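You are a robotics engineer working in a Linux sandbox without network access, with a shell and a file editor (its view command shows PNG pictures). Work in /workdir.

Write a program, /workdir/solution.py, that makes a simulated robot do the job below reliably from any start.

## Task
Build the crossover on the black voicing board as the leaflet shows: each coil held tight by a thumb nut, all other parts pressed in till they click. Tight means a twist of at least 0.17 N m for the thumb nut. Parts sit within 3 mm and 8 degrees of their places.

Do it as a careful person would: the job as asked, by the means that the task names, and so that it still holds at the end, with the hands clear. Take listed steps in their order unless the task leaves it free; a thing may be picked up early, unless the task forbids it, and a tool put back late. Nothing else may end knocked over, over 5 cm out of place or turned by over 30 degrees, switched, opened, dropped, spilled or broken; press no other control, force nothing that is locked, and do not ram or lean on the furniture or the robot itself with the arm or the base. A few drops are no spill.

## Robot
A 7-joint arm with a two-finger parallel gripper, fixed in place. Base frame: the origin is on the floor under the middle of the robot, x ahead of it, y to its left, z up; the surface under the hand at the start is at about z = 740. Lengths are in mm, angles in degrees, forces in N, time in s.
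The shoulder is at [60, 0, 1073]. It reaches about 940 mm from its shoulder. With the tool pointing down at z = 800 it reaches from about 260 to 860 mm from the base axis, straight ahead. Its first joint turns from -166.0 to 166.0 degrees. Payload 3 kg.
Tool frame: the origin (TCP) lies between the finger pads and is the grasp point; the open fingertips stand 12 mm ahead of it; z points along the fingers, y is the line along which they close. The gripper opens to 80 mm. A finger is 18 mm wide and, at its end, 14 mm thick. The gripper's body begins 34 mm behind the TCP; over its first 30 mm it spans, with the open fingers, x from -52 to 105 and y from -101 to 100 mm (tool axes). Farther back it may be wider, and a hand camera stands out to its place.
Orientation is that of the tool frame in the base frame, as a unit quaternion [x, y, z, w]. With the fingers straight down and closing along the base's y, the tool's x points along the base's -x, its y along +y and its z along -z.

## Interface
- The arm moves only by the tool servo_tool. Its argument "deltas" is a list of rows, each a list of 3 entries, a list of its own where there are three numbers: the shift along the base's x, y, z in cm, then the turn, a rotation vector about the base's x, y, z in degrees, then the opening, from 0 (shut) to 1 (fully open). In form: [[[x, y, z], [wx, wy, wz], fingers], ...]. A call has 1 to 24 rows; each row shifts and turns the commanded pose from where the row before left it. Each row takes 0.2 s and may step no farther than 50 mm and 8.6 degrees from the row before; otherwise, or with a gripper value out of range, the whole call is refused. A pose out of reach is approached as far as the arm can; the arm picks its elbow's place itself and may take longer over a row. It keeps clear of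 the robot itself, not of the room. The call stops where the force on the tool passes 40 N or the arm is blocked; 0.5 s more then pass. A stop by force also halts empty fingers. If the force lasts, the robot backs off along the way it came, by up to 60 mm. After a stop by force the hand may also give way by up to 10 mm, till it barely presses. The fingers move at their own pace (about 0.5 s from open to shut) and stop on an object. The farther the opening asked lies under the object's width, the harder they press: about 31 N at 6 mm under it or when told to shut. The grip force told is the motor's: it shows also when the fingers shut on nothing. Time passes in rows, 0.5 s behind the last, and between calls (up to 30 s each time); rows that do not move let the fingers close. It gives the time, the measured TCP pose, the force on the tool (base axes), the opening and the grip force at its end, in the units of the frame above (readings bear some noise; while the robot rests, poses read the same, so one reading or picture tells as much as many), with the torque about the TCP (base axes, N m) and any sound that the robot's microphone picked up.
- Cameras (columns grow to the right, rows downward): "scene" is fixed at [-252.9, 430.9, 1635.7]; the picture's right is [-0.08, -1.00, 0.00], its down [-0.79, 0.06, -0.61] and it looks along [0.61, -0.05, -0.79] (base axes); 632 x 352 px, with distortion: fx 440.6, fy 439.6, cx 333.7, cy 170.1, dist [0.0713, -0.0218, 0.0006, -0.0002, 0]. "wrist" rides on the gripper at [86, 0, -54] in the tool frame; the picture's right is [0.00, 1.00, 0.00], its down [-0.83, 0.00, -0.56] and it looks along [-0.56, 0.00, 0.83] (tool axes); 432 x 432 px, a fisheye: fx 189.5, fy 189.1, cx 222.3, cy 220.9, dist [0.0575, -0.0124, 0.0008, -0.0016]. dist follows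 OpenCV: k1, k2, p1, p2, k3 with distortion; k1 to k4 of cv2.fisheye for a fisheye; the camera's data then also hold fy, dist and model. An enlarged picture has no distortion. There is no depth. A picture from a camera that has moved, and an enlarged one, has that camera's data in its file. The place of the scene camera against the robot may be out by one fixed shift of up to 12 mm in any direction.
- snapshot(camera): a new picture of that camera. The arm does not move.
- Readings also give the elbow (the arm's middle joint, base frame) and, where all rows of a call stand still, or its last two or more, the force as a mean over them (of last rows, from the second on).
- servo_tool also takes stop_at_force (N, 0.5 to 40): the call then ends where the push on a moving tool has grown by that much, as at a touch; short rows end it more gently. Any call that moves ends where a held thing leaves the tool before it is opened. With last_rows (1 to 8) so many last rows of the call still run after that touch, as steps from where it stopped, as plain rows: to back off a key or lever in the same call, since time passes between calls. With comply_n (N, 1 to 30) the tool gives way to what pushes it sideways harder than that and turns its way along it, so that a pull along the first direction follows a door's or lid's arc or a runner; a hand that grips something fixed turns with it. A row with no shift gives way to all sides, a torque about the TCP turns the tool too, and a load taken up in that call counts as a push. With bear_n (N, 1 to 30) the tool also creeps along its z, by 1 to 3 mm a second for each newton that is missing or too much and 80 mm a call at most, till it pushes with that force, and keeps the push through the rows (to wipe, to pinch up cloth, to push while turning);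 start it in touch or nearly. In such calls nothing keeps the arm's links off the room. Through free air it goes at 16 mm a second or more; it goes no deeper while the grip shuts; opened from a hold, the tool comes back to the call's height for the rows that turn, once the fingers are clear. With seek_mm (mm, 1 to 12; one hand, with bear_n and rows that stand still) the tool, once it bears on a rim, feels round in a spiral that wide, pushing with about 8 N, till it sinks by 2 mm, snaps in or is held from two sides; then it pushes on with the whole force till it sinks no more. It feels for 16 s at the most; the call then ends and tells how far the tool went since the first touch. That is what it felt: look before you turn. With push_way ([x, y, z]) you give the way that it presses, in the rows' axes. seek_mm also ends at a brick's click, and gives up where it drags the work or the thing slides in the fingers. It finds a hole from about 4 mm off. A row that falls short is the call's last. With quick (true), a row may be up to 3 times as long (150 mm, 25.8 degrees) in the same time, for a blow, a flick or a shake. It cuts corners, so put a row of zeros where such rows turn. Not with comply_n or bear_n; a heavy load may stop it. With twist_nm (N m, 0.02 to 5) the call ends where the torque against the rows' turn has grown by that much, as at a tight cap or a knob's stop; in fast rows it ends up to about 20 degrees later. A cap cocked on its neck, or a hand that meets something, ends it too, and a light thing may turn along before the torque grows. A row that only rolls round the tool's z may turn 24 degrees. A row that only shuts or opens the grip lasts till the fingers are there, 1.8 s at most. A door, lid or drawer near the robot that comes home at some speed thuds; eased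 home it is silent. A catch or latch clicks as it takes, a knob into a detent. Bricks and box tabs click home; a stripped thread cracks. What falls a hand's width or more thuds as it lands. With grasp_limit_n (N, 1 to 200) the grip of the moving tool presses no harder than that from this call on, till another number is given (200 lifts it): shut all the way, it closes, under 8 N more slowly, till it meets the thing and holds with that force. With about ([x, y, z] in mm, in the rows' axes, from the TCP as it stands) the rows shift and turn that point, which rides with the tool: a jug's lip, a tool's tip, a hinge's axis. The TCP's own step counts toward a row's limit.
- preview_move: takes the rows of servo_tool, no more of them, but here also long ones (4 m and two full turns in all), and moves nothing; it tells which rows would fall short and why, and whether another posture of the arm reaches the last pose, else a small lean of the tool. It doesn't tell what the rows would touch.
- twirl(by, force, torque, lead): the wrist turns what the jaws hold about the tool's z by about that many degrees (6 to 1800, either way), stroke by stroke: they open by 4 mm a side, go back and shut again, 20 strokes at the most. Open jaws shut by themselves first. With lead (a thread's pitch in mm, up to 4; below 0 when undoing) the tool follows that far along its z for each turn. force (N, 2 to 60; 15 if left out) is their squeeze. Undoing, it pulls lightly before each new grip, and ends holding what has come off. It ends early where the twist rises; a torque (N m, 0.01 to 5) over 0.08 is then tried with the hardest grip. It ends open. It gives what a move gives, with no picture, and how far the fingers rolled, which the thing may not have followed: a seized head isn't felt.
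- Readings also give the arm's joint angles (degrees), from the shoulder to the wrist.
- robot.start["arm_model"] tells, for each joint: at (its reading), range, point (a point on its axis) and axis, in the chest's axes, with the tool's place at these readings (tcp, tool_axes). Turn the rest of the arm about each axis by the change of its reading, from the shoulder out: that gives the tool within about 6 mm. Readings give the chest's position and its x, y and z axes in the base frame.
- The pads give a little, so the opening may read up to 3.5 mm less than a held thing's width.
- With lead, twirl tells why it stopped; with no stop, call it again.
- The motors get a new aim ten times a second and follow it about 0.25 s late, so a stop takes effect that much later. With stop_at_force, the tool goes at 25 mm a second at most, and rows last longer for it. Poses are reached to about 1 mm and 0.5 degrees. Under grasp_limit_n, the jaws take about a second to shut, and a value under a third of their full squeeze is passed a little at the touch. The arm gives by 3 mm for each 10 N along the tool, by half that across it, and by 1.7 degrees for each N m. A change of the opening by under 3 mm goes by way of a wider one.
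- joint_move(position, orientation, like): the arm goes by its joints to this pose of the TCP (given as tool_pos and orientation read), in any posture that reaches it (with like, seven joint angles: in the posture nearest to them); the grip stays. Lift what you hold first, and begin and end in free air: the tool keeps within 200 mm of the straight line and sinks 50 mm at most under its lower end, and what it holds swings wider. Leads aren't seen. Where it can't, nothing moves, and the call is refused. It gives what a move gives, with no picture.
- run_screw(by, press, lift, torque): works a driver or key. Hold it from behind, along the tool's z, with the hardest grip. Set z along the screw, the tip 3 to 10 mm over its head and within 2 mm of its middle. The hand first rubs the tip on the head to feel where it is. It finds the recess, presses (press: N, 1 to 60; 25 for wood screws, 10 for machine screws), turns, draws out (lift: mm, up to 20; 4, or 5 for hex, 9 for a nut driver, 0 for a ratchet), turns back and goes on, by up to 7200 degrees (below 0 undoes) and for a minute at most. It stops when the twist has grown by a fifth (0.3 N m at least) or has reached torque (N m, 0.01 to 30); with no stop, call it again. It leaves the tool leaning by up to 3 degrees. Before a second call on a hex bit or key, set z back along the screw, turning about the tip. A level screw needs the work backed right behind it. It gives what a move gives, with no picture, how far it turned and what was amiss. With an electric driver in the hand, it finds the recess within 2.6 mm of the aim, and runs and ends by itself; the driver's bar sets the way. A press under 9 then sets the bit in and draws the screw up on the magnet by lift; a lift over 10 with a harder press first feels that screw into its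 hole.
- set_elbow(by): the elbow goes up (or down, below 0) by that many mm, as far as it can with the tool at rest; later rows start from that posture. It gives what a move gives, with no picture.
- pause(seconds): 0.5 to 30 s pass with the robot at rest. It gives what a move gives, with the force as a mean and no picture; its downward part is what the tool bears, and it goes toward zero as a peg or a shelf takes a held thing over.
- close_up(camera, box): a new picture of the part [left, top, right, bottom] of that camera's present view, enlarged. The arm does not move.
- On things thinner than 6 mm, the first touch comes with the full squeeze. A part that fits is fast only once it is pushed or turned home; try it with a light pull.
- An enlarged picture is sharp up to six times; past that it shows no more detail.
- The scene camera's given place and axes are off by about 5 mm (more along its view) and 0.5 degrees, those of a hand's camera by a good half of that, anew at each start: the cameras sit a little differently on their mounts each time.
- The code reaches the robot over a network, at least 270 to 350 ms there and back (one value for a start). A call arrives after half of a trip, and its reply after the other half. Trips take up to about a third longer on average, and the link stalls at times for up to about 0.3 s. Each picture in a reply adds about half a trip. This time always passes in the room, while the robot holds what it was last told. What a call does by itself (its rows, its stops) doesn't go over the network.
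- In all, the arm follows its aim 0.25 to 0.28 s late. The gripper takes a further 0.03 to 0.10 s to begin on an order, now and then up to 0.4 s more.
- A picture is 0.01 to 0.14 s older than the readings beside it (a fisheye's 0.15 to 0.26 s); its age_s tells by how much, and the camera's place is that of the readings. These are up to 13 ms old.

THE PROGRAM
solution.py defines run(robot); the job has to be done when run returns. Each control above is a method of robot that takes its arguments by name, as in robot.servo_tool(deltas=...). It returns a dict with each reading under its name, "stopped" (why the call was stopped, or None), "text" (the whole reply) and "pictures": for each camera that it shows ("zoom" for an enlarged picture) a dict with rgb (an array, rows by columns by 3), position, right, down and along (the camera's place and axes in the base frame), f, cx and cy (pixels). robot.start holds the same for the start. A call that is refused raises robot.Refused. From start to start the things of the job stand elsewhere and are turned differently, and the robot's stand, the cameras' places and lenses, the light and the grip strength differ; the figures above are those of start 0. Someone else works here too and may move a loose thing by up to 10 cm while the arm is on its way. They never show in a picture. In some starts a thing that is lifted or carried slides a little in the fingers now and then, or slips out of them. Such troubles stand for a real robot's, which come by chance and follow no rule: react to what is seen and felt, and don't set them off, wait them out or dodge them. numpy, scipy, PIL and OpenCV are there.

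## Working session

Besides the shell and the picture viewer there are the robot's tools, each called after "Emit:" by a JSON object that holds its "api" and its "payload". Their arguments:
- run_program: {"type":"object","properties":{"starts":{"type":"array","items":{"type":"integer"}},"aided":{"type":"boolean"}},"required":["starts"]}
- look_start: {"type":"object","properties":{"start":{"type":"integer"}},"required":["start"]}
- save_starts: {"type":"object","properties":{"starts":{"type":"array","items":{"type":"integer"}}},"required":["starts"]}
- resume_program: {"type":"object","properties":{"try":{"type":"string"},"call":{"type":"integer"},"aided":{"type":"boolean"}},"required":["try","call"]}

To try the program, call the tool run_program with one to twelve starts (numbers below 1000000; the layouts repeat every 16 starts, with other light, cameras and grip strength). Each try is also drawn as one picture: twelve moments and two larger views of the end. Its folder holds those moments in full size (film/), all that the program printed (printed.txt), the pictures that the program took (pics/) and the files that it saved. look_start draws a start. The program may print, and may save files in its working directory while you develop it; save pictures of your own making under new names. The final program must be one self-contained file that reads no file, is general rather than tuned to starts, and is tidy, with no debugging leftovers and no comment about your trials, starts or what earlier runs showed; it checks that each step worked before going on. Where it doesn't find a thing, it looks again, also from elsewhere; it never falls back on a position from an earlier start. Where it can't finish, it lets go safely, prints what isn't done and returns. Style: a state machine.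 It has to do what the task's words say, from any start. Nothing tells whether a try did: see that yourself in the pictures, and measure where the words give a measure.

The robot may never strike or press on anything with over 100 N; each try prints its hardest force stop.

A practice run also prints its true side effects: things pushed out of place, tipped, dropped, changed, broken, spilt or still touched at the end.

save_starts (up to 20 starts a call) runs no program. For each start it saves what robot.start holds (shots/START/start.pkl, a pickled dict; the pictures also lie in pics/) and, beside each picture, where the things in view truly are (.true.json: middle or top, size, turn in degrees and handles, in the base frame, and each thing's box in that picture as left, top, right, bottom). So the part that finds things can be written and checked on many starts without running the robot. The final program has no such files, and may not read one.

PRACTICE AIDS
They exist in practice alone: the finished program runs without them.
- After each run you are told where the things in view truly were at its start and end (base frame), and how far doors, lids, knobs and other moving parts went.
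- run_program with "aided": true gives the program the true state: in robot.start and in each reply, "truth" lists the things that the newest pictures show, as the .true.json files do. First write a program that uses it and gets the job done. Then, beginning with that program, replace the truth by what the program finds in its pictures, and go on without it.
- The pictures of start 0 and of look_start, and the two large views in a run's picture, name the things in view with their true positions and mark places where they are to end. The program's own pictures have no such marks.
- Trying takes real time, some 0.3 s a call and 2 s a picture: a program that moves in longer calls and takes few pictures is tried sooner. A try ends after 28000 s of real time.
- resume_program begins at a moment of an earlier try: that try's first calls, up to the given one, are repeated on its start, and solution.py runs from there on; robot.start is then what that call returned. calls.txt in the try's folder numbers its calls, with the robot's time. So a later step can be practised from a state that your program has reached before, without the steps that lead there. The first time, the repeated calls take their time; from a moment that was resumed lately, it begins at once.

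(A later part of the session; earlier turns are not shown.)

```bash
cd /workdir; cat src/e_bench.py src/f_arm.py src/g_plan.py
```

```text
# ---------------------------------------------------------------- what stands where

@dataclass(eq=False)
class Part:
    kind: Kind
    frame: np.ndarray
    score: float = 1.0
    slot: Slot = None

    def gap(self, other):
        """The least distance between this part and another."""
        return cKDTree(place(self.frame, self.kind.skin)).query(place(other.frame, other.kind.skin))[0].min()

    def overlaps(self, other):
        """Whether the two would fill much of the same room."""
        return any(b.kind.body.holds(place(inverse(b.frame) @ a.frame, a.kind.hull * 0.7)).mean() > 0.1
                   for a, b in ((self, other), (other, self)) if apart(a.frame, b.frame) < 60)


class Relief:
    """The height of all things over the bench, on a 1 mm grid in the board's frame."""
    CORNER, SHAPE = np.array([-770, -430]), (1000, 1400)

    def __init__(self, board, heights=None):
        self.board, self.back = board, inverse(board)
        self.heights = np.full(self.SHAPE, -BOARD[2], np.float32) if heights is None else heights

    def stamp(self, solid, frame):
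        corners = place(self.back @ frame, solid.centre + solid.half * np.array(list(product((-1, 1), repeat=3))))
        low, high = (np.clip(np.rint(edge(corners[:, :2], 0)) - self.CORNER, 0, np.flip(self.SHAPE) - 1).astype(int)
                     for edge in (np.min, np.max))
        cells = grid(range(low[0], high[0] + 1), range(low[1], high[1] + 1))
        local = inverse(frame) @ self.board
        near, far = solid.crossing(place(local, np.c_[cells + self.CORNER, np.zeros(len(cells))]), -local[:3, 2], 0.2)
        column, row = cells[near < far].T
        self.heights[row, column] = np.maximum(self.heights[row, column], -near[near < far])

    def widened(self, margin):
        return Relief(self.board, cv2.dilate(self.heights, cv2.getStructuringElement(cv2.MORPH_ELLIPSE, (2 * margin + 1,) * 2)))

    def depth(self, points):
        """How far points, given in the board's frame, lie under the relief."""
        cells = np.clip(np.rint(points[..., :2] - self.CORNER).astype(int), 0, np.flip(self.SHAPE) - 1)
        return self.heights[cells[..., 1], cells[..., 0]] - points[..., 2]

    def sinking(self, frames, cloud):
        """How far a cloud of points must rise at each pose to be clear; below 0 it is clear by that much."""
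        return self.depth(place(self.back @ frames, cloud)).max(-1)


class Bench:
    def __init__(self, board):
        self.board, self.leaflet, self.parts = board, None, []
        self.rebuild()

    def rebuild(self):
        self.back, self.table = inverse(self.board), raised(self.board, -BOARD[2])
        self.fixed = Relief(self.board)
        for solid in fixtures():
            self.fixed.stamp(solid, self.board)
        if self.leaflet is None:
            self.fixed.stamp(Solid((900, 307, 400), (0, 153.5, -200)), self.table @ shift(y=110) @ turn(X, 90 - LEAFLET_LEAN))
        else:
            self.fixed.stamp(Solid((429, 310, 200), (0, 153.5, -98)), self.leaflet)

    def relief(self, without=None):
        relief = Relief(self.board, self.fixed.heights.copy())
        for part in self.parts:
            for solid in [part.kind.body, *part.kind.legs] * (part is not without):
                relief.stamp(solid, part.frame)
        return relief

    def loose(self, kind=None):
        return [part for part in self.parts if part.slot is None and kind in (None, part.kind)]

    def ground(self, points):
        """The points of the table, the tray or the board that lie under some points."""
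        local = place(self.back, points) * (1, 1, 0) - Z * BOARD[2]
        for solid in fixtures()[:2]:
            over = (abs(local - solid.centre)[..., :2] < solid.half[:2]).all(-1)
            local[..., 2] = np.where(over, solid.centre[2] + solid.half[2], local[..., 2])
        return place(self.board, local)

    def tiles(self):
        return self.ground(place(self.board, grid(*(span(low + 15, high - 15, 40) for low, high in zip(*TABLE)), [0])))

    def hides(self, points, eye):
        if self.leaflet is None:
            return np.zeros(points.shape[:-1], bool)
        back = inverse(self.leaflet)
        return LEAFLET.body.hides(place(back, points), place(back, eye), 3)

    def allows(self, kind, frame):
        """Whether a loose part could be there: on the table and inside nothing that is fixed or fitted."""
        at = place(self.back, frame[:3, 3])[:2]
        inside = self.fixed.depth(place(self.back @ frame, kind.hull)) > 5
        fitted = any(apart(frame, part.frame) < part.kind.body.half.min() + 6 for part in self.parts if part.slot)
        return (at > TABLE[0]).all() and (at < TABLE[1]).all() and inside.mean() < 0.08 and not fitted



# ---------------------------------------------------------------- the arm

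SHOULDER = np.array([60, 0, 1073])
DOWN = turn(Y, 180)
WIDEST = 80
HAND = np.vstack([solid.skin(12) for solid in HAND_BODY] + [CAMERA_BODY, WRIST])


class Setback(Exception):
    """A step did not come out as it should have."""


def fingers(width, play):
    """Points round all that the fingers sweep as they close on a width from so much play on each side."""
    return np.vstack([Solid(2 * s.half + Y * (play - 1), s.centre).skin(4.5) for s in finger_solids(width + play + 1)])


def posture(tool):
    """Tool poses as radius, azimuth and height from the shoulder, then twist and lean against that azimuth."""
    x, y, z = np.moveaxis(tool[..., :3, 3] - SHOULDER, -1, 0)
    azimuth = np.degrees(np.arctan2(y, x))
    local = (turn(Z, -azimuth) @ tool)[..., :3, :3]
    lean = unit(np.cross(-Z, local[..., 2])) * angle(-Z, local[..., 2])[..., None]
    twist = wrap(heading((rotation(-lean) @ local)[..., 1]) - 90, -135)
    return np.stack([np.hypot(x, y), azimuth, z, twist, lean[..., 0], lean[..., 1]], -1)


def posed(postures):
    local = pose(rotation(postures[:, [4, 5, 5]] * (1, 1, 0)), postures[:, [0, 0, 2]] * (1, 0, 1))
    return shift(*SHOULDER) @ turn(Z, postures[:, 1]) @ local @ turn(Z, postures[:, 3]) @ DOWN


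def strain(tool):
    """How near the arm is to a limit at tool poses, with its elbow up: 0 at ease, over 1 out of reach."""
    x, z = tool[..., :3, 0], tool[..., :3, 2]
    flange = tool[..., :3, 3] - 207 * z - SHOULDER
    forearm = out = unit(flange * (1, 1, 0))
    for _ in range(2):
        side = unit(forearm + 0.6 * out - dot(forearm + 0.6 * out, z) * z)
        wrist = flange - 88 * side
        reach = np.linalg.norm(wrist, axis=-1, keepdims=True)
        dip = np.arccos(np.clip((47624 + reach ** 2) / (785.6 * reach), -1, 1)) + 0.21 - np.arcsin(wrist[..., 2:] / reach)
        forearm = out * np.cos(dip) - Z * np.sin(dip)
    bend = np.degrees(np.arctan2(dot(forearm, side), dot(forearm, z)))
    twist = wrap(np.degrees(np.arctan2(dot(np.cross(x, side), -z), dot(-x, side))), -135)
    limits = ((reach - 645) / 60, (282 - reach) / 60, (4 - bend) / 30, (twist - 150) / 50, (-60 - twist) / 50)
    return reduce(np.maximum, limits, 0)[..., 0]


def route(start, goal, relief, cloud, headroom=16):
    """Poses that lead up from a start, round the robot's base over all that is in the way, and down to a goal."""
    ends, shares, options = posture(np.array([start, goal])), np.linspace(0, 1, 33), []
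    for inward in (0, 70, 140, 220, -60):
        path = ends[0] + np.outer(shares, ends[1] - ends[0])
        path[:, 0] -= inward * np.sin(np.pi * shares)
        height = np.max(path[:, 2] + relief.sinking(posed(path), cloud)) + headroom
        path[:, 2] = np.linspace(*np.maximum(ends[:, 2], height), len(path))
        poses = posed(path[::4])
        options.append((path[:, 2].mean() + 0.15 * abs(inward) + 100 * np.maximum(strain(poses) - 0.8, 0).sum(), poses))
    poses = min(options, key=lambda option: option[0])[1]
    return [poses[0], *poses, poses[-1], goal]


def between(start, goal, step):
    """Evenly spaced poses after a start, up to a goal; a row of the arm each."""
    change = np.r_[goal[:3, 3] - start[:3, 3], rotvec(goal @ inverse(start))]
    count = int(max(apart(start, goal) / step, turned_by(start, goal) / 7.5)) + 1
    return list(nudged(start, np.outer(np.arange(1, count + 1) / count, change)))


class Arm:
    """The robot's controls; every move starts from the measured pose."""

    def __init__(self, robot):
        self.robot, self.reading, self.opening, self.heard = robot, robot.start, WIDEST, ""

    @property
    def pose(self):
        return pose(Rotation.from_quat(self.reading["orientation"]).as_matrix(), self.reading["tool_pos"])

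    @property
    def height(self):
        return self.reading["tool_pos"][2]

    @property
    def width(self):
        return self.reading["gripper_width"]

    def call(self, control, **arguments):
        """Returns why the call was stopped, if it was."""
        self.reading = getattr(self.robot, control)(**arguments)
        self.heard += str(self.reading.get("heard") or "")
        return self.reading["stopped"]

    def rows(self, poses):
        return [[((b[:3, 3] - a[:3, 3]) / 10).tolist(), rotvec(b @ inverse(a)).tolist(), self.opening / WIDEST]
                for a, b in zip([self.pose, *poses], poses)]

    def follow(self, corners, step=36, still=0, **options):
        """Goes straight from corner to corner; returns why it stopped early, if it did."""
        poses = [p for a, b in zip([self.pose, *corners], corners) for p in between(a, b, step)]
        rows = self.rows(poses + poses[-1:] * still)
        for first in range(0, len(rows), 24):
            if self.call("servo_tool", deltas=rows[first:first + 24], **options):
                return self.reading["stopped"]
        return None

    def reaches(self, corners):
        """Whether the arm could pass through these poses."""
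        try:
            return "would fall short" not in self.robot.preview_move(deltas=self.rows(corners))
        except self.robot.Refused:
            return False

    def settle(self, goal):
        """Takes up what a move has left to go, as far as the arm's steps of 1 mm and half a degree allow."""
        for _ in range(4):
            error = np.r_[goal[:3, 3] - self.pose[:3, 3], rotvec(goal @ inverse(self.pose))]
            error[abs(error) < 0.6] = 0
            if not error.any():
                return
            if self.follow([nudged(self.pose, error)], step=4, still=1, stop_at_force=8):
                raise Setback("the hand met something")
        if apart(self.pose, goal) > 2.5 or turned_by(self.pose, goal) > 2.5:
            raise Setback("the hand did not get to its place")

    def feel(self, rise, force, step=4):
        """Moves straight up or down until it meets a force; returns whether it did."""
        return bool(self.follow([raised(self.pose, rise)], step, stop_at_force=force))

    def grip(self, opening):
        self.opening = min(opening, WIDEST)
        self.call("servo_tool", deltas=self.rows([self.pose]))

    def bear(self, force, **options):
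        """Presses straight down with a force."""
        return self.call("servo_tool", deltas=self.rows([self.pose] * 8), bear_n=force, push_way=[0, 0, -1], **options)


# ---------------------------------------------------------------- planning a grip

@dataclass
class Way:
    """A way to take a part to a goal: the tool's pose in the part's frame, and the width between the fingers."""
    grip: np.ndarray
    width: float
    goal: np.ndarray


def grips_across(kind, axis):
    """Tool poses that close along an axis of a part, the width there, and how poor a hold each one gives."""
    hold, ahead = kind.hold or kind.body, X if abs(axis[2]) > 0.5 else -Z
    across = pose(np.array([np.cross(axis, ahead), axis, ahead]).T)
    spins, offsets = turn(Y, np.arange(0, 360, 7.5)), grid(span(-12, 12, 4), [0], span(-14, 0, 2))
    local = (spins[:, None] @ pose(position=offsets)).reshape(-1, 4, 4)
    face = spread(1.5, 27, 0, 27)
    near, far = hold.crossing(place(across, face), axis)
    width = np.max(far - near)
    x, _, z = np.moveaxis(place(inverse(local), face[far - near > width - 0.15]), -1, 0)
    contact = np.mean((abs(x) < PAD[0] - 1) & (z > PAD[1] + 1) & (z < PAD[2] - 2), 1)
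    contact /= contact.max()
    faults = 3 * (1 - contact) + np.tile(np.sum((offsets / (6, 1, 10)) ** 2, 1), len(spins))
    good = (contact > 0.3) & (place(inverse(across @ local), kind.skin)[..., 2].min(1) > PALM + 4)
    if kind.pitch and abs(axis[2]) > 0.5:
        across, width, faults = shift(z=-LEG / 2) @ across, width + LEG, faults + 8
    return across @ local[good], np.full(good.sum(), round(width, 1)), faults[good]


def grips(kind, up):
    """All grips of a part that lies with a given direction up."""
    if not kind.body.round:
        sets = [grips_across(kind, side * axis) for axis in (X, Y, Z)[:2 if kind.pitch else 3] for side in (1, -1)]
    else:
        tools, widths, faults = grips_across(kind, unit(np.cross(up, Z)) if abs(up[2]) < 0.98 else X)
        sets = [(turn(Z, roll) @ tools, widths, faults) for roll in range(0, 360, 15)]
        sets += [grips_across(kind, Z), grips_across(kind, -Z)]
    return [np.concatenate(column) for column in zip(*sets)]


def effort(tools):
    """What it costs the arm to be at tool poses and to lift from them; endless where it cannot."""
    lean, slant = angle(tools[..., :3, 2], -Z), abs(tools[..., 2, 1])
    costs, usable = np.full(lean.shape, np.inf), (lean < 68) & (slant < 0.3)
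    load = np.maximum(strain(tools[usable]), strain(raised(tools[usable], 70)))
    costs[usable] = np.where(load < 1, 2 * load ** 2, np.inf)
    return costs + (lean / 25) ** 2 + (slant / 0.15) ** 2


class Room:
    """Tells where the hand fits, with some play between the fingers and the part and some margin to the rest."""

    def __init__(self, relief, play, margin):
        self.play, self.margin, self.near, self.far = play, margin, relief.widened(margin), relief.widened(3 * margin + 2)

    def fits(self, tools, widths):
        fit = np.zeros(len(tools), bool)
        for width in np.unique(widths):
            fit[widths == width] = self.near.sinking(tools[widths == width], fingers(width, self.play)) < -1.6
        fit[fit] = self.far.sinking(tools[fit], HAND) < -1.5 - self.margin
        return fit


class Planner:
    """Finds ways to move one part among all the others."""

    def __init__(self, bench, part):
        self.bench, self.part, self.relief = bench, part, bench.relief(without=part)
        self.roomy, self.tight = Room(self.relief, 5, 3), Room(self.relief, 2.5, 1)
        self.grips, self.widths, self.faults = grips(part.kind, part.frame[2, :3])

    def crowding(self, tools, widths):
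        costs = np.where(self.tight.fits(tools, widths), 2.0, np.inf)
        tight = np.flatnonzero(costs == 2)
        costs[tight[self.roomy.fits(tools[tight], widths[tight])]] = 0
        return costs

    def opening(self, tool, width):
        """How far the fingers may open at a pose, or None if they do not fit there."""
        rooms = [room for room in (self.roomy, self.tight) if room.fits(tool[None], np.array([width]))[0]]
        return width + 2 * rooms[0].play if rooms else None

    def ways(self, start, goals):
        """Yields ways from a pose to any of some goals, the better ones first, each turned unlike those before."""
        picks = self.faults + effort(start @ self.grips)
        tools, widths, picks = (column[np.isfinite(picks)] for column in (self.grips, self.widths, picks))
        totals, crowded, given = picks + effort(goals[:, None] @ tools), np.full(len(tools), np.nan), []
        order = np.argsort(totals, None)[:np.isfinite(totals).sum()]
        for batch in np.split(order, range(2000, len(order), 2000)):
            goal, grip = np.unravel_index(batch, totals.shape)
            fresh = np.unique(grip[np.isnan(crowded[grip])])
            crowded[fresh] = self.crowding(start @ tools[fresh], widths[fresh])
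            goal, grip = goal[np.isfinite(crowded[grip])], grip[np.isfinite(crowded[grip])]
            ends = goals[goal] @ tools[grip]
            costs = totals[goal, grip] + crowded[grip] + self.crowding(ends, widths[grip])
            for i in np.argsort(costs)[:np.isfinite(costs).sum()]:
                if all(turned_by(tools[grip[i]], a) + turned_by(ends[i], b) > 25 for a, b in given):
                    given.append((tools[grip[i]], ends[i]))
                    yield Way(tools[grip[i]], widths[grip[i]], goals[goal[i]])

    def free_spots(self):
        """A few places on the table or the tray with nothing near them, handy for the arm and near the part."""
        points = self.bench.ground(place(self.bench.board, grid(*(span(low + 60, high - 60, 10) for low, high in zip(*TABLE)), [0])))
        local = place(self.bench.back, points)
        rim = (local[:, None] + circle(12) * 40).reshape(-1, 3)
        level = (abs(self.relief.depth(rim)) < 1).reshape(len(local), -1).all(1) & (local[:, 2] < -1)
        costs = sum(self.relief.widened(margin).depth(local).clip(0, 20) * weight for margin, weight in ((48, 100), (70, 4)))
        costs = costs + abs(np.linalg.norm(points[:, :2] - SHOULDER[:2], axis=1) - 500) + 2000 * ~level
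        costs = costs + 0.4 * np.linalg.norm(points - self.part.frame[:3, 3], axis=1)
        for _ in range(3):
            best = points[costs.argmin()]
            if costs.min() < 1000:
                yield best
            costs[np.linalg.norm(points - best, axis=1) < 90] = np.inf

    def ways_aside(self, seats):
        """Yields ways to put the part down elsewhere; first those that leave it ready to go to a seat."""
        kind, now = self.part.kind, self.part.frame
        ups = [up for up in kind.rests if up[2] > -0.5 and not (kind.pitch and up[2] > 0.5)]
        if kind.body.round and abs(now[2, 2]) < 0.98:
            rolls = sorted(range(-90, 90, 15), key=abs)
            ups = [up for up in ups if up[2]] + [rotation(Z * roll) @ unit(now[2, :3] * (1, 1, 0)) for roll in rolls]
        elif not kind.body.round:
            ups += [-up for up in ups if not up[2]]
        fallback = []
        for up, point in product(ups, list(self.free_spots())):
            goals = resting(kind, turn(Z, np.arange(0, 360, 30)) @ upended(up), point)
            ways = list(islice(self.ways(now, goals), 2))
            fallback += ways
            if ways:
                ready = [goal for goal in goals if any(self.ways(goal, seats))]
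                yield from islice(self.ways(now, np.reshape(ready, (-1, 4, 4))), 3)
        yield from fallback
```

```bash
cd /workdir; cat src/h_eyes.py src/i_job.py
```

```text
# ---------------------------------------------------------------- looking

GAZE = rotation(Y * -24) @ Z        # the tool's direction in which the hand camera sees past the fingers


class Eyes:
    """The hand camera: where to take it for a view, and its pictures with its errors taken out."""

    def __init__(self, robot, arm):
        self.robot, self.arm = robot, arm
        self.mount, self.cast, self.lens = np.eye(4), np.zeros(3), Lens(robot.start["pictures"]["wrist"])

    def viewpoints(self, bench, target, distance, yaw, pitch=-6, roll=0):
        """Tool poses that view a point, those nearest to the one asked for first."""
        changes = grid(range(-180, 180, 15), range(-30, 21, 10), (0, 40, 100, 200))
        turns = (turn(Z, yaw + changes[:, 0]) @ DOWN @ turn(Y, pitch + changes[:, 1]) @ turn(X, roll))[:, :3, :3]
        eyes = target - (distance + changes[:, 2:]) * (turns @ GAZE)
        tools = pose(turns, eyes - turns @ CAMERA[:3, 3])
        load = strain(tools)
        costs = abs(changes) @ (1 / 40, 1 / 15, 1 / 50) + load ** 2 + 20 * bench.hides(target + 0 * eyes, eyes)
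        clear = bench.relief().widened(20).sinking(tools, np.vstack([HAND, fingers(1, 39)[::3]])) < -25
        return [tools[i] for i in np.argsort(costs) if clear[i] and load[i] < 0.9]

    def zoom(self, target, radius):
        """An enlarged view of all within a radius of a point."""
        self.lens.pose = self.arm.pose @ CAMERA @ self.mount
        half = np.clip(np.arctan(radius / np.linalg.norm(target - self.lens.pose[:3, 3])) * self.lens.focal[0], 36, 130)
        centre = np.clip(self.lens.project(target), half + 1, 431 - half)
        reply = self.robot.close_up(camera="wrist", box=np.r_[centre - half, centre + half].tolist())
        return View(reply["pictures"]["zoom"], self.mount, self.cast, self.arm.pose, self.arm.width)

    def balance(self, views, bench):
        """Takes the colour cast out of these views and all later ones, by the grey of the table."""
        points = bench.tiles()
        points = points[points[:, 2] < bench.table[2, 3] + 1]
        cast = np.median(np.vstack([sample(view.image, view.project(points[view.shows(points)])) for view in views]), 0) * (0, 1, 1)
        self.cast += cast
        for view in views:
            view.image -= cast


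def open_tiles(bench, view, tiles):
    """Those tiles that a view shows and that neither the fingers nor the leaflet hide."""
    corners, eye = tiles[:, None] + spread(20, 20, 20, 0), view.pose[:3, 3]
    return tiles[view.shows(tiles, 8) & ~bench.hides(tiles + 20 * Z, eye) & ~view.behind_fingers(corners).any(1)]


def scan(bench, views, tiles, kinds, astray=None):
    """The loose parts that some views show on some tiles; one kind may lie any way up, and on the board too."""
    found = []
    for view in views:
        shown = open_tiles(bench, view, tiles)
        if len(shown):
            sight, beside = Sight(view, shown.mean(0)), shown[shown[:, 2] < bench.board[2, 3] - 1]
            for kind in kinds:
                ups = kind.rests if kind in (astray, ROUND_CAPACITOR) else [Z]
                found += [Part(kind, frame, score) for score, frame
                          in spot(sight, kind, rest_turns(kind, ups), shown if kind is astray else beside, FAINT)]
    parts = []
    for part in sorted(found, key=lambda part: -part.score):
        if bench.allows(part.kind, part.frame) and not any(part.overlaps(other) for other in parts):
            parts.append(part)
    return parts


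def in_hand(view, kind, frame):
    """The rating and the pose of a held part that should be at a pose but may have slid between the pads."""
    sight, across = Sight(view, frame[:3, 3], 0.5, held=True), view.tool[:3, 1]
    along = unit(np.cross(across, np.cross(frame[:3, 3] - view.pose[:3, 3], across)))
    offsets = spread(0.5, 14, 0.5) @ np.array([np.cross(across, along), across])

    def best(start, turns, depths):
        steps = grid(turns, depths)
        frames = nudged(start, np.c_[steps[:, 1:] * along, steps[:, :1] * across])
        moved = np.linalg.norm((frames[:, None, :3, 3] + offsets - frame[:3, 3]) / (20, 20, 100), axis=-1)
        scores = sight.scores(kind, frames, offsets) / (1 + moved + turned_by(frames, frame)[:, None] / 200)
        index, offset = np.unravel_index(scores.argmax(), scores.shape)
        return scores.max(), pose(position=offsets[offset]) @ frames[index]

    kept = sight.scores(kind, frame[None], offsets[np.linalg.norm(offsets, axis=1) < 0.8]).max()
    score, slid = best(best(frame, span(-40, 40, 4), span(-12, 12, 2))[1], span(-3, 3, 1), span(-2, 2, 0.5))
    return (score, slid) if score > 1.1 * kept + 0.02 else (kept, frame)


def height_over(view, kind, seat):
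    """The rating of a part that stands over a seat, and how far above the seat it is."""
    heights = span(-3, 16, 0.5)
    scores = Sight(view, seat[:3, 3], 0.5, held=True).scores(kind, pose(position=np.outer(heights, Z)) @ seat,
                                                             spread(0.5, 0.5, 0.5, 0), legs=False).max(1)
    return scores.max(), heights[scores.argmax()]


# ---------------------------------------------------------------- the job

TABLE_HEIGHT = 740
CALIBRATION = ((-80, 0, 10, 0), (80, 0, 10, 0), (0, -80, 15, 0), (80, -80, -10, 20),    # u, yaw, pitch, roll
               (-80, 0, -15, -20), (0, 85, 20, 0), (-80, 85, -5, 20), (80, 150, 0, -15))
SURVEY = ((-350, -95), (-350, 120), (-120, 120), (-120, -95), (120, -95), (120, 120), (340, 120), (340, -95))
SETBACKS = 14           # for one place, before the job is given up
TIGHT = 0.26            # N m
THREAD, THREAD_PITCH = 6, 1.0


def outward(point):
    return heading(point - SHOULDER)


def upright(point, yaw):
    return pose(position=point) @ turn(Z, yaw) @ DOWN


class Job:
    """A state machine: each state is a method that does one step and returns the next state."""

    def __init__(self, robot):
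        self.robot, self.arm = robot, Arm(robot)
        self.eyes, self.todo, self.bench = Eyes(robot, self.arm), leaflet_steps(), None
        self.part = self.planner = self.way = None      # the part being dealt with, and how
        self.grip = None                                # the tool's pose in the frame of the part that it holds
        self.astray = None                              # the kind of part that may have tumbled anywhere
        self.dismissed = []                             # matches that turned out to be no parts
        self.surveyed = self.clearing = self.fitting = False
        self.setbacks = self.pushes = 0

    def run(self):
        state = self.locate_board
        while state:
            try:
                state = state()
            except (Setback, self.robot.Refused) as trouble:
                print(f"{state.__name__}: {trouble}")
                self.setbacks += 1
                state = self.recover if self.setbacks <= SETBACKS else self.finish

    @property
    def slot(self):
        return self.todo[0]

    @property
    def holding(self):
        return self.grip is not None and self.arm.width > self.way.width - 5

    # ---- moving and looking

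    def cloud(self):
        """Points round the hand and what it holds, in the tool's frame."""
        held = [] if self.grip is None else [place(inverse(self.grip), self.part.kind.skin)]
        return np.vstack([HAND, fingers(1, max(self.arm.opening, self.arm.width) / 2)[::2], *held])

    def path(self, start, goal):
        return route(start, goal, self.bench.relief().widened(12), self.cloud())

    def above(self, tool, clearance):
        """The pose over a tool pose at which the hand is clear of everything."""
        return raised(tool, max(self.bench.relief().widened(6).sinking(tool, self.cloud()), 0) + clearance)

    def travel(self, goal):
        stopped = self.arm.follow(self.path(self.arm.pose, goal), still=2)
        if stopped:
            raise Setback(stopped)

    def look(self, *asked):
        """Views of points; each is asked for as point, radius, distance, yaw and perhaps the hand's lean."""
        views = []
        for target, radius, *viewpoint in asked:
            for tool in self.eyes.viewpoints(self.bench, target, *viewpoint)[:30:3]:
                if self.arm.reaches(self.path(self.arm.pose, tool)):
                    self.travel(tool)
                    views.append(self.eyes.zoom(target, radius))
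                    break
        if not views:
            raise Setback("there is no way to look there")
        return views

    def note(self, views, centre, radius):
        """Puts what some views show near a point in the place of what was known there."""
        def near(points, slack=0):
            return np.linalg.norm(points[..., :2] - centre[:2], axis=-1) < radius + slack

        def credible(part):
            doubted = any(part.overlaps(other) and part.score < other.score + 0.12 for other in self.dismissed)
            return part.score > (FAINT if part.kind is self.astray else LIKELY) and not doubted

        tiles, kinds = self.bench.tiles(), [kind for kind in KINDS if any(slot.kind is kind for slot in self.todo)]
        seen = [part for part in scan(self.bench, views, tiles[near(tiles, 25)], kinds, self.astray)
                if near(part.frame[:3, 3], 15) and credible(part)]
        self.bench.parts = seen + [part for part in self.bench.parts
                                   if part.slot or not (near(part.frame[:3, 3]) or any(map(part.overlaps, seen)))]

    def release(self, opening):
        self.arm.grip(opening)
        self.grip = None
        self.arm.follow([raised(self.arm.pose, 35)], step=9, still=1)

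    # ---- states: getting to know the bench

    def locate_board(self):
        cameras = ["scene"]
        if self.setbacks:
            self.arm.follow([raised(self.arm.pose, 1120 - self.arm.height)])
            lookout = np.array([380, (-50, 50, 0)[self.setbacks % 3], 1120 - SHOULDER[2], 0, 0, 0])
            self.arm.follow(list(posed(np.linspace(posture(self.arm.pose), lookout, 8))), still=2)
            cameras.append("wrist")
        views = [View(self.robot.snapshot(camera=camera)["pictures"][camera]) for camera in cameras]
        board, _ = max((find_board(view, (350, 0, TABLE_HEIGHT + BOARD[2]), (500, 800), range(0, 360, 3), 4) for view in views),
                       key=lambda found: found[1])
        self.bench = Bench(board)
        view, = self.look((board[:3, 3], 260, 420, heading(board[:3, 1]) + 80, 5))
        board, score = find_board(view, board[:3, 3], (70, 70), heading(board[:3, 0]) + span(-6, 6, 1), 2)
        if score < 0.3:
            raise Setback("the board is not where it seemed to be")
        self.bench = Bench(board)
        return self.calibrate

    def calibrate(self):
        board = self.bench.board
        views = self.look(*((place(board, (u, 25, 0)), 125, 240, heading(board[:3, 1]) + yaw, *lean) for u, yaw, *lean in CALIBRATION))
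        board, mount, misfit = calibrate(views, board)
        if misfit > 0.4:
            raise Setback("the board's marks do not fit")
        self.bench, self.eyes.mount = Bench(board), mount
        return self.survey

    def survey(self):
        bench, yaw = self.bench, 50 * (self.setbacks % 3)
        views = self.look(*((point, 170, 380, outward(point) + yaw, 4) for point in place(bench.table, np.c_[SURVEY, [0] * 8])))
        if not self.surveyed:
            self.eyes.balance(views, bench)
        if bench.leaflet is None:
            leaflet, score = find_leaflet([view for view in views if view.shows(place(bench.table, spread(60, 180, 0, 0) + 190 * Y)).any()], bench.table)
            bench.leaflet = leaflet if score > 0.4 else None
            bench.rebuild()
        self.note(views, bench.board[:3, 3], 1000)
        self.surveyed = True
        return self.choose

    def look_around(self):
        centre = self.bench.ground(self.part.frame[:3, 3])
        self.note(self.look(*((centre, 150, 320, outward(centre) + yaw) for yaw in (-40, 40))), centre, 125)
        return self.choose

    # ---- states: taking a part

    def choose(self):
        if not self.todo:
            return self.finish
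        self.part = max(self.bench.loose(self.slot.kind), key=lambda part: part.score, default=None)
        self.clearing = False
        if self.part is None:
            raise Setback(f"no {self.slot.kind.name} is in sight")
        return self.inspect

    def inspect(self):
        kind, centre = self.part.kind, self.part.frame[:3, 3]
        views = self.look(*((centre, 80, 190, outward(centre) + yaw + 25 * (self.setbacks % 3)) for yaw in (-45, 45)))
        self.note(views, centre, 55)
        parts = [part for part in self.bench.loose(kind) if apart(part.frame, self.part.frame) < 40]
        if not parts:
            self.doubt()
            raise Setback(f"the {kind.name} is not where it was")
        self.part = min(parts, key=lambda part: apart(part.frame, self.part.frame))
        for part in self.bench.loose():
            if part.gap(self.part) < 25 and all(view.shows(part.frame[:3, 3], 30) for view in views):
                ups = part.kind.rests if part.kind in (self.astray, ROUND_CAPACITOR) else [Z]
                part.score, part.frame = locate(views, part.kind, part.frame, self.bench.ground(part.frame[:3, 3]), ups)
        if self.part.score < 0.2:
            self.doubt()
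            raise Setback(f"what looked like a {kind.name} is none")
        return self.find_legs if kind.pitch else self.plan

    def doubt(self):
        if self.part.score < 0.3:
            self.dismissed.append(self.part)

    def find_legs(self):
        part = self.part
        if part.frame[2, 2] > 0.95:
            if part.kind.body.round:
                part.frame = pose(self.bench.board[:3, :3], part.frame[:3, 3])
            return self.plan
        for _ in range(3):
            before, centre = part.frame, part.frame[:3, 3]
            views = self.look(*((centre, 40, 170, heading(before[:3, 2]) + yaw, -10) for yaw in (-50, 50)))
            frame = refine([Sight(view, centre, res=0.5) for view in views], part.kind, before, (2, 2, 2, 5, 5, 5), legs=False)
            score, part.frame = find_legs(views, part.kind, frame)
            if score < 0.2:
                part.frame = frame @ turn(X, 180)
            elif before[:3, 2] @ part.frame[:3, 2] > 0:
                return self.plan
        raise Setback(f"the legs of the {part.kind.name} are not to be seen")

    def plan(self):
        part = self.part
        seats = next(slot for slot in self.todo if slot.kind is part.kind).seats(self.bench.board)
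        self.planner = Planner(self.bench, part)
        direct = () if self.clearing else self.planner.ways(part.frame, seats)
        for self.fitting, ways in ((True, direct), (False, self.planner.ways_aside(seats))):
            for self.way in islice(ways, 10):
                start, goal = part.frame @ self.way.grip, self.way.goal @ self.way.grip
                there, onward = self.path(self.arm.pose, start), self.path(raised(start, 40), raised(goal, 40))
                if self.arm.reaches([*there[1::2], *onward[1::2], goal]):
                    return self.pick
        return self.make_room

    def make_room(self):
        others = [other for other in self.bench.loose() if other is not self.part and other.gap(self.part) < 45]
        self.setbacks += 1
        if not others or self.setbacks > SETBACKS:
            raise Setback(f"there is no way to take the {self.part.kind.name}")
        others.sort(key=self.part.gap)
        self.part, self.clearing = others[self.setbacks // 3 % len(others)], True
        return self.inspect

    def pick(self):
        arm, part, way = self.arm, self.part, self.way
        tool = part.frame @ way.grip
        arm.opening = min(self.planner.opening(tool, way.width), WIDEST)
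        over = self.above(tool, 10)
        self.travel(over)
        arm.settle(over)
        if arm.feel(tool[2, 3] - arm.height, 6):
            raise Setback("the fingers met something")
        arm.settle(tool)
        off = inverse(arm.pose) @ tool
        arm.grip(0)
        if not -3.5 < arm.width - way.width < 2:
            self.doubt()
            raise Setback(f"the fingers closed to {arm.width} mm on the {part.kind.name}")
        self.grip = way.grip @ inverse(nudged(np.eye(4), np.r_[off[:3, 3] * (1, 0, 1), rotvec(off) * Y]))
        self.bench.parts.remove(part)
        self.pushes = 0
        if arm.feel(12, 15):
            raise Setback(f"the {part.kind.name} does not come up freely")
        return self.carry if self.fitting else self.set_down

    # ---- states: fitting it

    def carry(self):
        arm, kind = self.arm, self.part.kind
        self.travel(self.above(self.way.goal @ self.grip, 16))
        if not self.holding:
            raise Setback(f"the {kind.name} has slipped out")
        expected = arm.pose @ inverse(self.grip)
        score, frame = in_hand(self.eyes.zoom(expected[:3, 3], 42), kind, expected)
        if score > 0.2 and frame is not expected:
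            print(f"the {kind.name} has slid in the fingers")
            grip = inverse(frame) @ arm.pose
            tool = self.way.goal @ grip
            if not np.isfinite(effort(tool[None])[0]) or not self.planner.opening(raised(tool, 1), self.way.width):
                raise Setback(f"the {kind.name} needs a new grip")
            self.grip = grip
        return self.insert

    def insert(self):
        arm, slot = self.arm, self.slot
        tool, loose = self.way.goal @ self.grip, slot.kind is NUT or slot.kind in COILS

        def height():
            return arm.height - tool[2, 3]

        def home():
            return height() < 3 + THREAD * (slot.kind is NUT) if loose else "snap" in arm.heard

        arm.heard = ""
        arm.settle(raised(tool, height()))
        if not arm.feel(slot.entry + 4 - height(), 4):
            arm.settle(raised(tool, height()))
            arm.feel(-height() - 1, 4, step=2)
        for force, seek in ((8, 4), (8, 4), (15, 0)):
            if not home():
                arm.bear(force, **({"seek_mm": seek + 2 * self.pushes} if seek else {}))
        if not home() and not (arm.feel(slot.entry + 8 - height(), 9) and height() < 3):
            self.pushes += 1
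            if self.pushes > 2:
                raise Setback(f"the {slot.kind.name} does not go in")
            return self.carry
        self.part.frame, self.part.slot = self.way.goal, slot
        self.bench.parts.append(self.part)
        self.release(self.planner.opening(self.way.goal @ self.way.grip, self.way.width))
        return self.tighten if slot.kind is NUT else self.check

    def tighten(self):
        arm, stud = self.arm, self.slot.seat(self.bench.board)[:3, 3] + 8 * Z
        arm.opening, height, stopped = 36, THREAD - 1, None
        over = upright(stud + 26 * Z, outward(stud) + 45)
        self.travel(over)
        arm.settle(over)
        if arm.feel(stud[2] + height - arm.height, 6):
            raise Setback("the fingers met something")
        for _ in range(7):
            arm.settle(upright(stud + height * Z, heading(arm.pose[:3, 1]) - 90))
            stopped = arm.call("twirl", by=720, force=15, torque=TIGHT, lead=THREAD_PITCH)
            arm.opening, height = arm.width, max(height - 2 * THREAD_PITCH, 1)
            if stopped:
                break
        self.release(36)
        if "torque asked for" not in (stopped or ""):
            raise Setback("the thumb nut does not get tight")
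        return self.check

    def check(self):
        slot, seat = self.slot, self.part.frame
        score, height = height_over(self.eyes.zoom(seat[:3, 3], 42), slot.kind, seat)
        print(f"{slot.name}: the {slot.kind.name} is in place")
        self.todo.pop(0)
        self.bench.parts = [part for part in self.bench.parts if part.slot or part.score > LIKELY]
        self.astray, self.dismissed, self.setbacks = None, [], 0
        return self.choose

    def set_down(self):
        arm, tool = self.arm, self.way.goal @ self.way.grip
        over = self.above(tool, 16)
        self.travel(over)
        arm.settle(over)
        arm.feel(tool[2, 3] - arm.height + 5, 3)
        arm.feel(tool[2, 3] - arm.height - 2, 3, step=1.5)
        self.part.frame = self.way.goal
        self.bench.parts.append(self.part)
        self.release(self.planner.opening(tool, self.way.width))
        return self.choose

    # ---- states: trouble, and the end

    def recover(self):
        arm = self.arm
        if not self.surveyed:
            return self.locate_board
        self.astray = self.slot.kind if self.part is None else self.part.kind
        if self.holding:
            arm.feel(15, 15)
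            self.way.goal = self.part.frame
            return self.set_down
        if self.grip is not None:
            self.part.frame = arm.pose @ inverse(self.grip)
        if self.part and self.part.slot:
            return self.tighten if self.part.kind is NUT else self.check
        self.release(arm.width if arm.opening else min(arm.width + 6, WIDEST))
        return self.look_around if self.part else self.survey

    def finish(self):
        arm = self.arm
        if self.holding:
            arm.feel(TABLE_HEIGHT - arm.height, 3)
            self.release(self.way.width + 8)
        if self.bench:
            arm.follow([self.above(arm.pose, 90)], step=20)
        for slot in self.todo:
            print(f"not done: the {slot.kind.name} at {slot.name}")


def run(robot):
    Job(robot).run()
```

```bash
cd /workdir; for s in 0 1 2 3 4 5 6 7 8 9 10 11; do echo "== $s: $(grep -m1 'cal ' runs/022_start$s/log.txt) | $(grep 'leaflet' runs/022_start$s/log.txt | head -3| tr '\n' ';') unreach $(grep -c unreachable runs/022_start$s/log.txt)"; done; cat rv.py; cat dv.py; cat mont.py; df -h /workdir | tail -1; du -sh runs/022_start9
```

```text
== 0:     cal [360.91 381.83 757.7 ] -45.03 [-2.44 -2.04 -5.79] [ 0.03  0.22 -0.15] 0.073 2s |     leaflet [-22.51 166.8  -18.  ] yaw 3.5 tilt 60.0 1.2 5s; unreach 68
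== 1:     cal [431.5  523.47 757.63] -45.02 [-0.25  1.82 -1.39] [-0.13 -0.13 -0.11] 0.055 3s |     leaflet [  8.4  146.63 -18.  ] yaw 9.8 tilt 60.0 1.2 4s; unreach 0
== 2:     cal [395.92 345.93 757.77] -44.87 [ 0.68 -0.74 -4.27] [ 0.17  0.3  -0.03] 0.114 3s |     leaflet [ 65.49 218.91 -18.  ] yaw -3.0 tilt 60.0 1.18 4s; unreach 471
== 3:     cal [360.52 452.35 757.39] -45.0 [ 1.36 -0.07  2.14] [ 0.06 -0.04 -0.04] 0.072 3s |     leaflet [-24.47 169.1  -18.  ] yaw -7.8 tilt 60.0 1.27 5s; unreach 0
== 4:     cal [525.21 114.9  757.75] -89.92 [1.96 1.01 0.61] [ 0.11  0.04 -0.1 ] 0.043 3s |     leaflet [-85.36 205.49 -18.  ] yaw -0.1 tilt 60.0 1.15 5s; unreach 160
== 5:     cal [574.69 115.09 757.68] -89.92 [-0.9   2.95 -0.11] [ 0.15 -0.23 -0.15] 0.068 3s |     leaflet [ 72.75 197.92 -18.  ] yaw 3.0 tilt 60.0 1.33 5s; unreach 0
== 6:     cal [289.77 452.34 757.66] -45.02 [-0.76  1.55 -3.47] [ 0.16  0.28 -0.16] 0.066 3s |     leaflet [-98.78 191.78 -18.  ] yaw 4.8 tilt 60.0 1.15 4s; unreach 0
== 7:     cal [575.16  65.14 757.7 ] -89.96 [ 0.87 -2.59 -0.31] [-0.14 -0.17 -0.25] 0.079 2s |     leaflet [ -1.71 173.   -18.  ] yaw -2.8 tilt 60.0 1.23 5s; unreach 248
== 8:     cal [395.57 488.05 757.45] -45.04 [-0.31 -0.1   0.19] [ 0.21 -0.12  0.09] 0.073 2s |     leaflet [-23.01 156.74 -18.  ] yaw 12.6 tilt 60.0 1.25 5s; unreach 0
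== 9:     cal [290.01 452.35 757.53] -45.05 [-1.52  0.71  4.79] [ 0.12  0.15 -0.02] 0.083 3s |     leaflet [-79.55 221.61 -18.  ] yaw 8.5 tilt 60.0 1.03 4s; unreach 1990
== 10:     cal [ 346.43 -325.08  757.62] -134.95 [0.84 1.07 6.67] [0.15 0.17 0.14] 0.053 2s |     leaflet [-83.28 216.36 -18.  ] yaw -11.6 tilt 60.0 1.09 4s; unreach 0
== 11:     cal [395.74 558.86 757.29] -45.08 [-0.02 -1.83  0.15] [ 0.02  0.18 -0.08] 0.081 2s |     leaflet [-132.72  204.68  -18.  ] yaw -5.3 tilt 60.0 1.17 5s; unreach 661
from dv import *
import glob
class Run:
    def __init__(s,name):
        s.dir=glob.glob(f'/workdir/runs/{name}')[0]; s.d=d=pickle.load(open(s.dir+'/data.pkl','rb')); s.B=d['board']; s.events=d['events']; s.c={}
    def view(s,n):
        if n not in s.c:
            x=s.d['views'][n]; v=View(x['pic'],s.d['mount'],s.d['cast']); v.tool=x['tool']; v.opening=x['opening']; v.rgb=x['pic']['rgb']; s.c[n]=v
        return s.c[n]
    def ev(s,tag): return [e for e in s.events if e['tag']==tag]
    def bench(s):
        b=Bench(s.B); b.leaflet=s.d['leaflet']; b.rebuild(); return b
def flat(v,F,hu,hv,res):
    P=place(F,grid(np.arange(hv,-hv-res/2,-res),np.arange(-hu,hu+res/2,res),[0])[:,[1,0,2]]); n=len(np.arange(-hu,hu+res/2,res))
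    return cv2.remap(v.rgb[:,:,::-1],v.project(P).reshape(-1,n,2).astype(np.float32),None,cv2.INTER_CUBIC)
import os; os.environ['OPENBLAS_NUM_THREADS']='1'
import sol,pickle,numpy as np,cv2,time,sys
from sol import *
from mont import mont
np.set_printoptions(precision=2,suppress=True,linewidth=170)
cal=pickle.load(open('/workdir/tmp/cal.pkl','rb'))
KN={k.name:k for k in KINDS}
def load(s):
    d=pickle.load(open(f'/workdir/runs/012_start{s}/data.pkl','rb')); B,M=cal[s]; allp=[]
    for x in d['data']:
        v=x['view']=View(x['pic']); v.pose=v.given@M; v.rgb=x['pic']['rgb']
        if x['tag']=='survey':
            P=place(B,grid(span(-450,-180,5),span(-220,130,5),[-18])); allp.append(sample(v.image,v.project(P[v.shows(P)])))
    T=np.concatenate(allp); cast=np.median(T,0)
    for x in d['data']:
        x['view'].image-=cast*(0,1,1)
    return d,B
def tframe(t):
    k=KN[t['name']]; return pose(position=np.array(t['centre'])+(0,0,3.5 if k.pitch and not t['tilt'] else 0))@turn(Z,t['yaw'])
def draw(sight,kind,F,half=None,size=300,legs=True,text='',im=None):
    v=sight.view; c=v.project(F[:3,3]); half=(half or np.linalg.norm(kind.body.half)+8)/v.grain(F[:3,3]); k=size/2/half
    A=np.array([[k,0,size/2-k*c[0]],[0,k,size/2-k*c[1]]]); im=cv2.warpAffine(v.rgb[:,:,::-1],A,(size,size),flags=cv2.INTER_CUBIC)
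    _,px,n,w=sight.outline(kind,F[None],legs)
    for p in px[0][w[0]>0]: cv2.circle(im,tuple(np.rint((p*k+A[:,2])*16).astype(int).tolist()),14,(255,0,255),-1,cv2.LINE_AA,4)
    cv2.putText(im,text,(3,14),0,.45,(0,0,255),1); return im
def blocker(bench,r):
    back=inverse(pose(Rotation.from_quat(r['orientation']).as_matrix(),r['tool_pos'])); sol_=finger_solids(r['gripper_width'])+list(HAND_BODY[:1])
    return lambda p,e: bench.hides(p,e)|np.any([s.hides(place(back,p),place(back,e),0.5) for s in sol_],0)
import cv2,sys,numpy as np
def mont(ims,cols,out,scale=1):
    ims=[cv2.imread(x) if isinstance(x,str) else x for x in ims]
    if scale!=1: ims=[cv2.resize(i,None,fx=scale,fy=scale,interpolation=cv2.INTER_AREA if scale<1 else cv2.INTER_CUBIC) for i in ims]
    h=max(i.shape[0] for i in ims); w=max(i.shape[1] for i in ims)
    rows=(len(ims)+cols-1)//cols
    M=np.zeros((h*rows,w*cols,3),np.uint8)
    for k,i in enumerate(ims):
        if i.ndim==2: i=np.dstack([i]*3)
        M[k//cols*h:k//cols*h+i.shape[0],k%cols*w:k%cols*w+i.shape[1]]=i
    cv2.imwrite(out,M)
if __name__=='__main__':
    mont(sys.argv[3:],int(sys.argv[1]),'/workdir/tmp/a.png',float(sys.argv[2]))
/dev/vda        252G  2.9G   79G   4% /
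99M	runs/022_start9
```

View /workdir/start0/pics/000_scene.png

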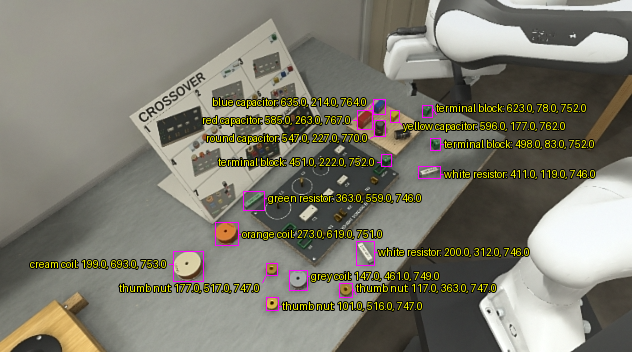

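```bash
cd /workdir; for s in 0 2 4 7 11; do echo "== $s"; grep -n -m6 -B2 unreachable runs/022_start$s/log.txt | cut -c1-200 | head -14; done; ls runs/022_start2; grep -n "preview" runs/022_start2/calls.txt | sed -n '40,46p' | cut -c1-300
```

```text
== 0
79-    scan [32, 33] termina 0.60, round c 0.14 1s
80-    locate terminal block 0.58 [177.16 -49.11  -6.  ] yaw 166.3 tilt 0.0 [451.38 221.79 751.7 ] 0s
81:    unreachable [ 516.73   66.48 -291.3    68.49    0.     -0.  ] 0.0
82:    unreachable [ 519.72   67.3  -291.3    67.67    0.     -0.  ] 0.55
83:    unreachable [ 518.12   66.87 -288.74   68.1   -13.92    5.59] 0.0
84:    unreachable [ 519.11   67.14 -290.88 -112.17    6.95   -2.83] 0.85
85:    unreachable [ 517.59   66.72 -288.83 -111.75   20.9    -8.34] 0.41
86:    unreachable [ 517.53   66.7  -289.42 -111.73    6.97   -2.78] 0.84
== 2
154-HIGH: the terminal block is in place
155-> inspect t=764
156:    unreachable [ 722.17   72.14 -200.4   -45.21   -4.26   -4.23] 0.0
157:    unreachable [ 707.7    73.34 -202.88  -46.41  -11.59  -11.03] 0.0
158:    unreachable [ 708.22   73.29 -165.76  -46.36   -4.34   -4.14] 0.0
159:    unreachable [ 733.53   70.78 -201.56  -58.85    3.42    2.07] 0.14
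160:    unreachable [ 739.67   71.27 -201.56  -29.34    1.96    3.49] 0.33
161:    unreachable [ 694.06   74.53 -208.94  -47.6   -19.2   -17.53] 0.26
== 4
100-    scan [42, 43] thumb n 0.68, cream c 0.62 1s
101-    locate cream coil 0.62 [-331.68   20.06   -5.  ] yaw 92.3 tilt 0.0 [544.82 446.6  752.75] 0s
102:    unreachable [ 570.45   23.01 -300.25  -22.93    0.     -0.  ] 0.0
103:    unreachable [ 570.45   23.01 -300.25   67.07    0.     -0.  ] 0.0
104:    unreachable [ 570.45   23.01 -300.25   97.07    0.     -0.  ] 0.0
105:    unreachable [ 570.45   23.01 -300.25  -52.93    0.     -0.  ] 0.0
106:    unreachable [ 570.45   23.01 -300.25    7.07    0.     -0.  ] 0.0
107:    unreachable [ 570.45   23.01 -300.25   37.07    0.     -0.  ] 0.0
== 7
126-HIGH: the terminal block is in place
127-> inspect t=442
128:    unreachable [ 816.88   32.73 -209.    -47.21  -19.08  -17.66] 0.52
129:    unreachable [ 824.08   30.96 -202.95  -15.44   -4.26  -15.42] 0.67
130:    unreachable [ 804.81   31.34 -209.    -15.82   -7.09  -25.02] 0.0
131:    unreachable [ 823.22   30.52 -202.95    0.     -0.    -16.  ] 0.62
132:    unreachable [ 826.6    29.67 -202.95   30.85    8.21  -13.74] 0.8
133:    unreachable [ 804.64   28.73 -172.31   31.79    8.43  -13.6 ] 0.44
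== 11
345-C4: the round capacitor is in place
346-> inspect t=2297
347:    unreachable [ 602.98   33.69 -186.62  -45.26   -4.26   -4.22] 0.09
348:    unreachable [ 617.85   32.31 -187.78  -43.88    2.77    2.88] 0.09
349:    unreachable [ 589.07   35.07 -151.98  -46.64   -4.36   -4.12] 0.09
350:    unreachable [ 584.52   34.64 -189.11  -31.2    -8.29  -13.69] 0.09
351:    unreachable [ 585.17   34.6  -151.98  -31.17   -3.11   -5.13] 0.09
352:    unreachable [ 632.67   31.04 -192.54  -42.61    9.48   10.3 ] 0.1
calls.txt
data.pkl
film
film.png
log.txt
pics
printed.txt
solution.py
171:171 420.6 s preview_move
174:174 427.6 s preview_move
177:177 437.3 s preview_move
192:192 467.6 s preview_move
195:195 474.6 s preview_move
198:198 483.1 s preview_move
216:216 515.7 s preview_move
```

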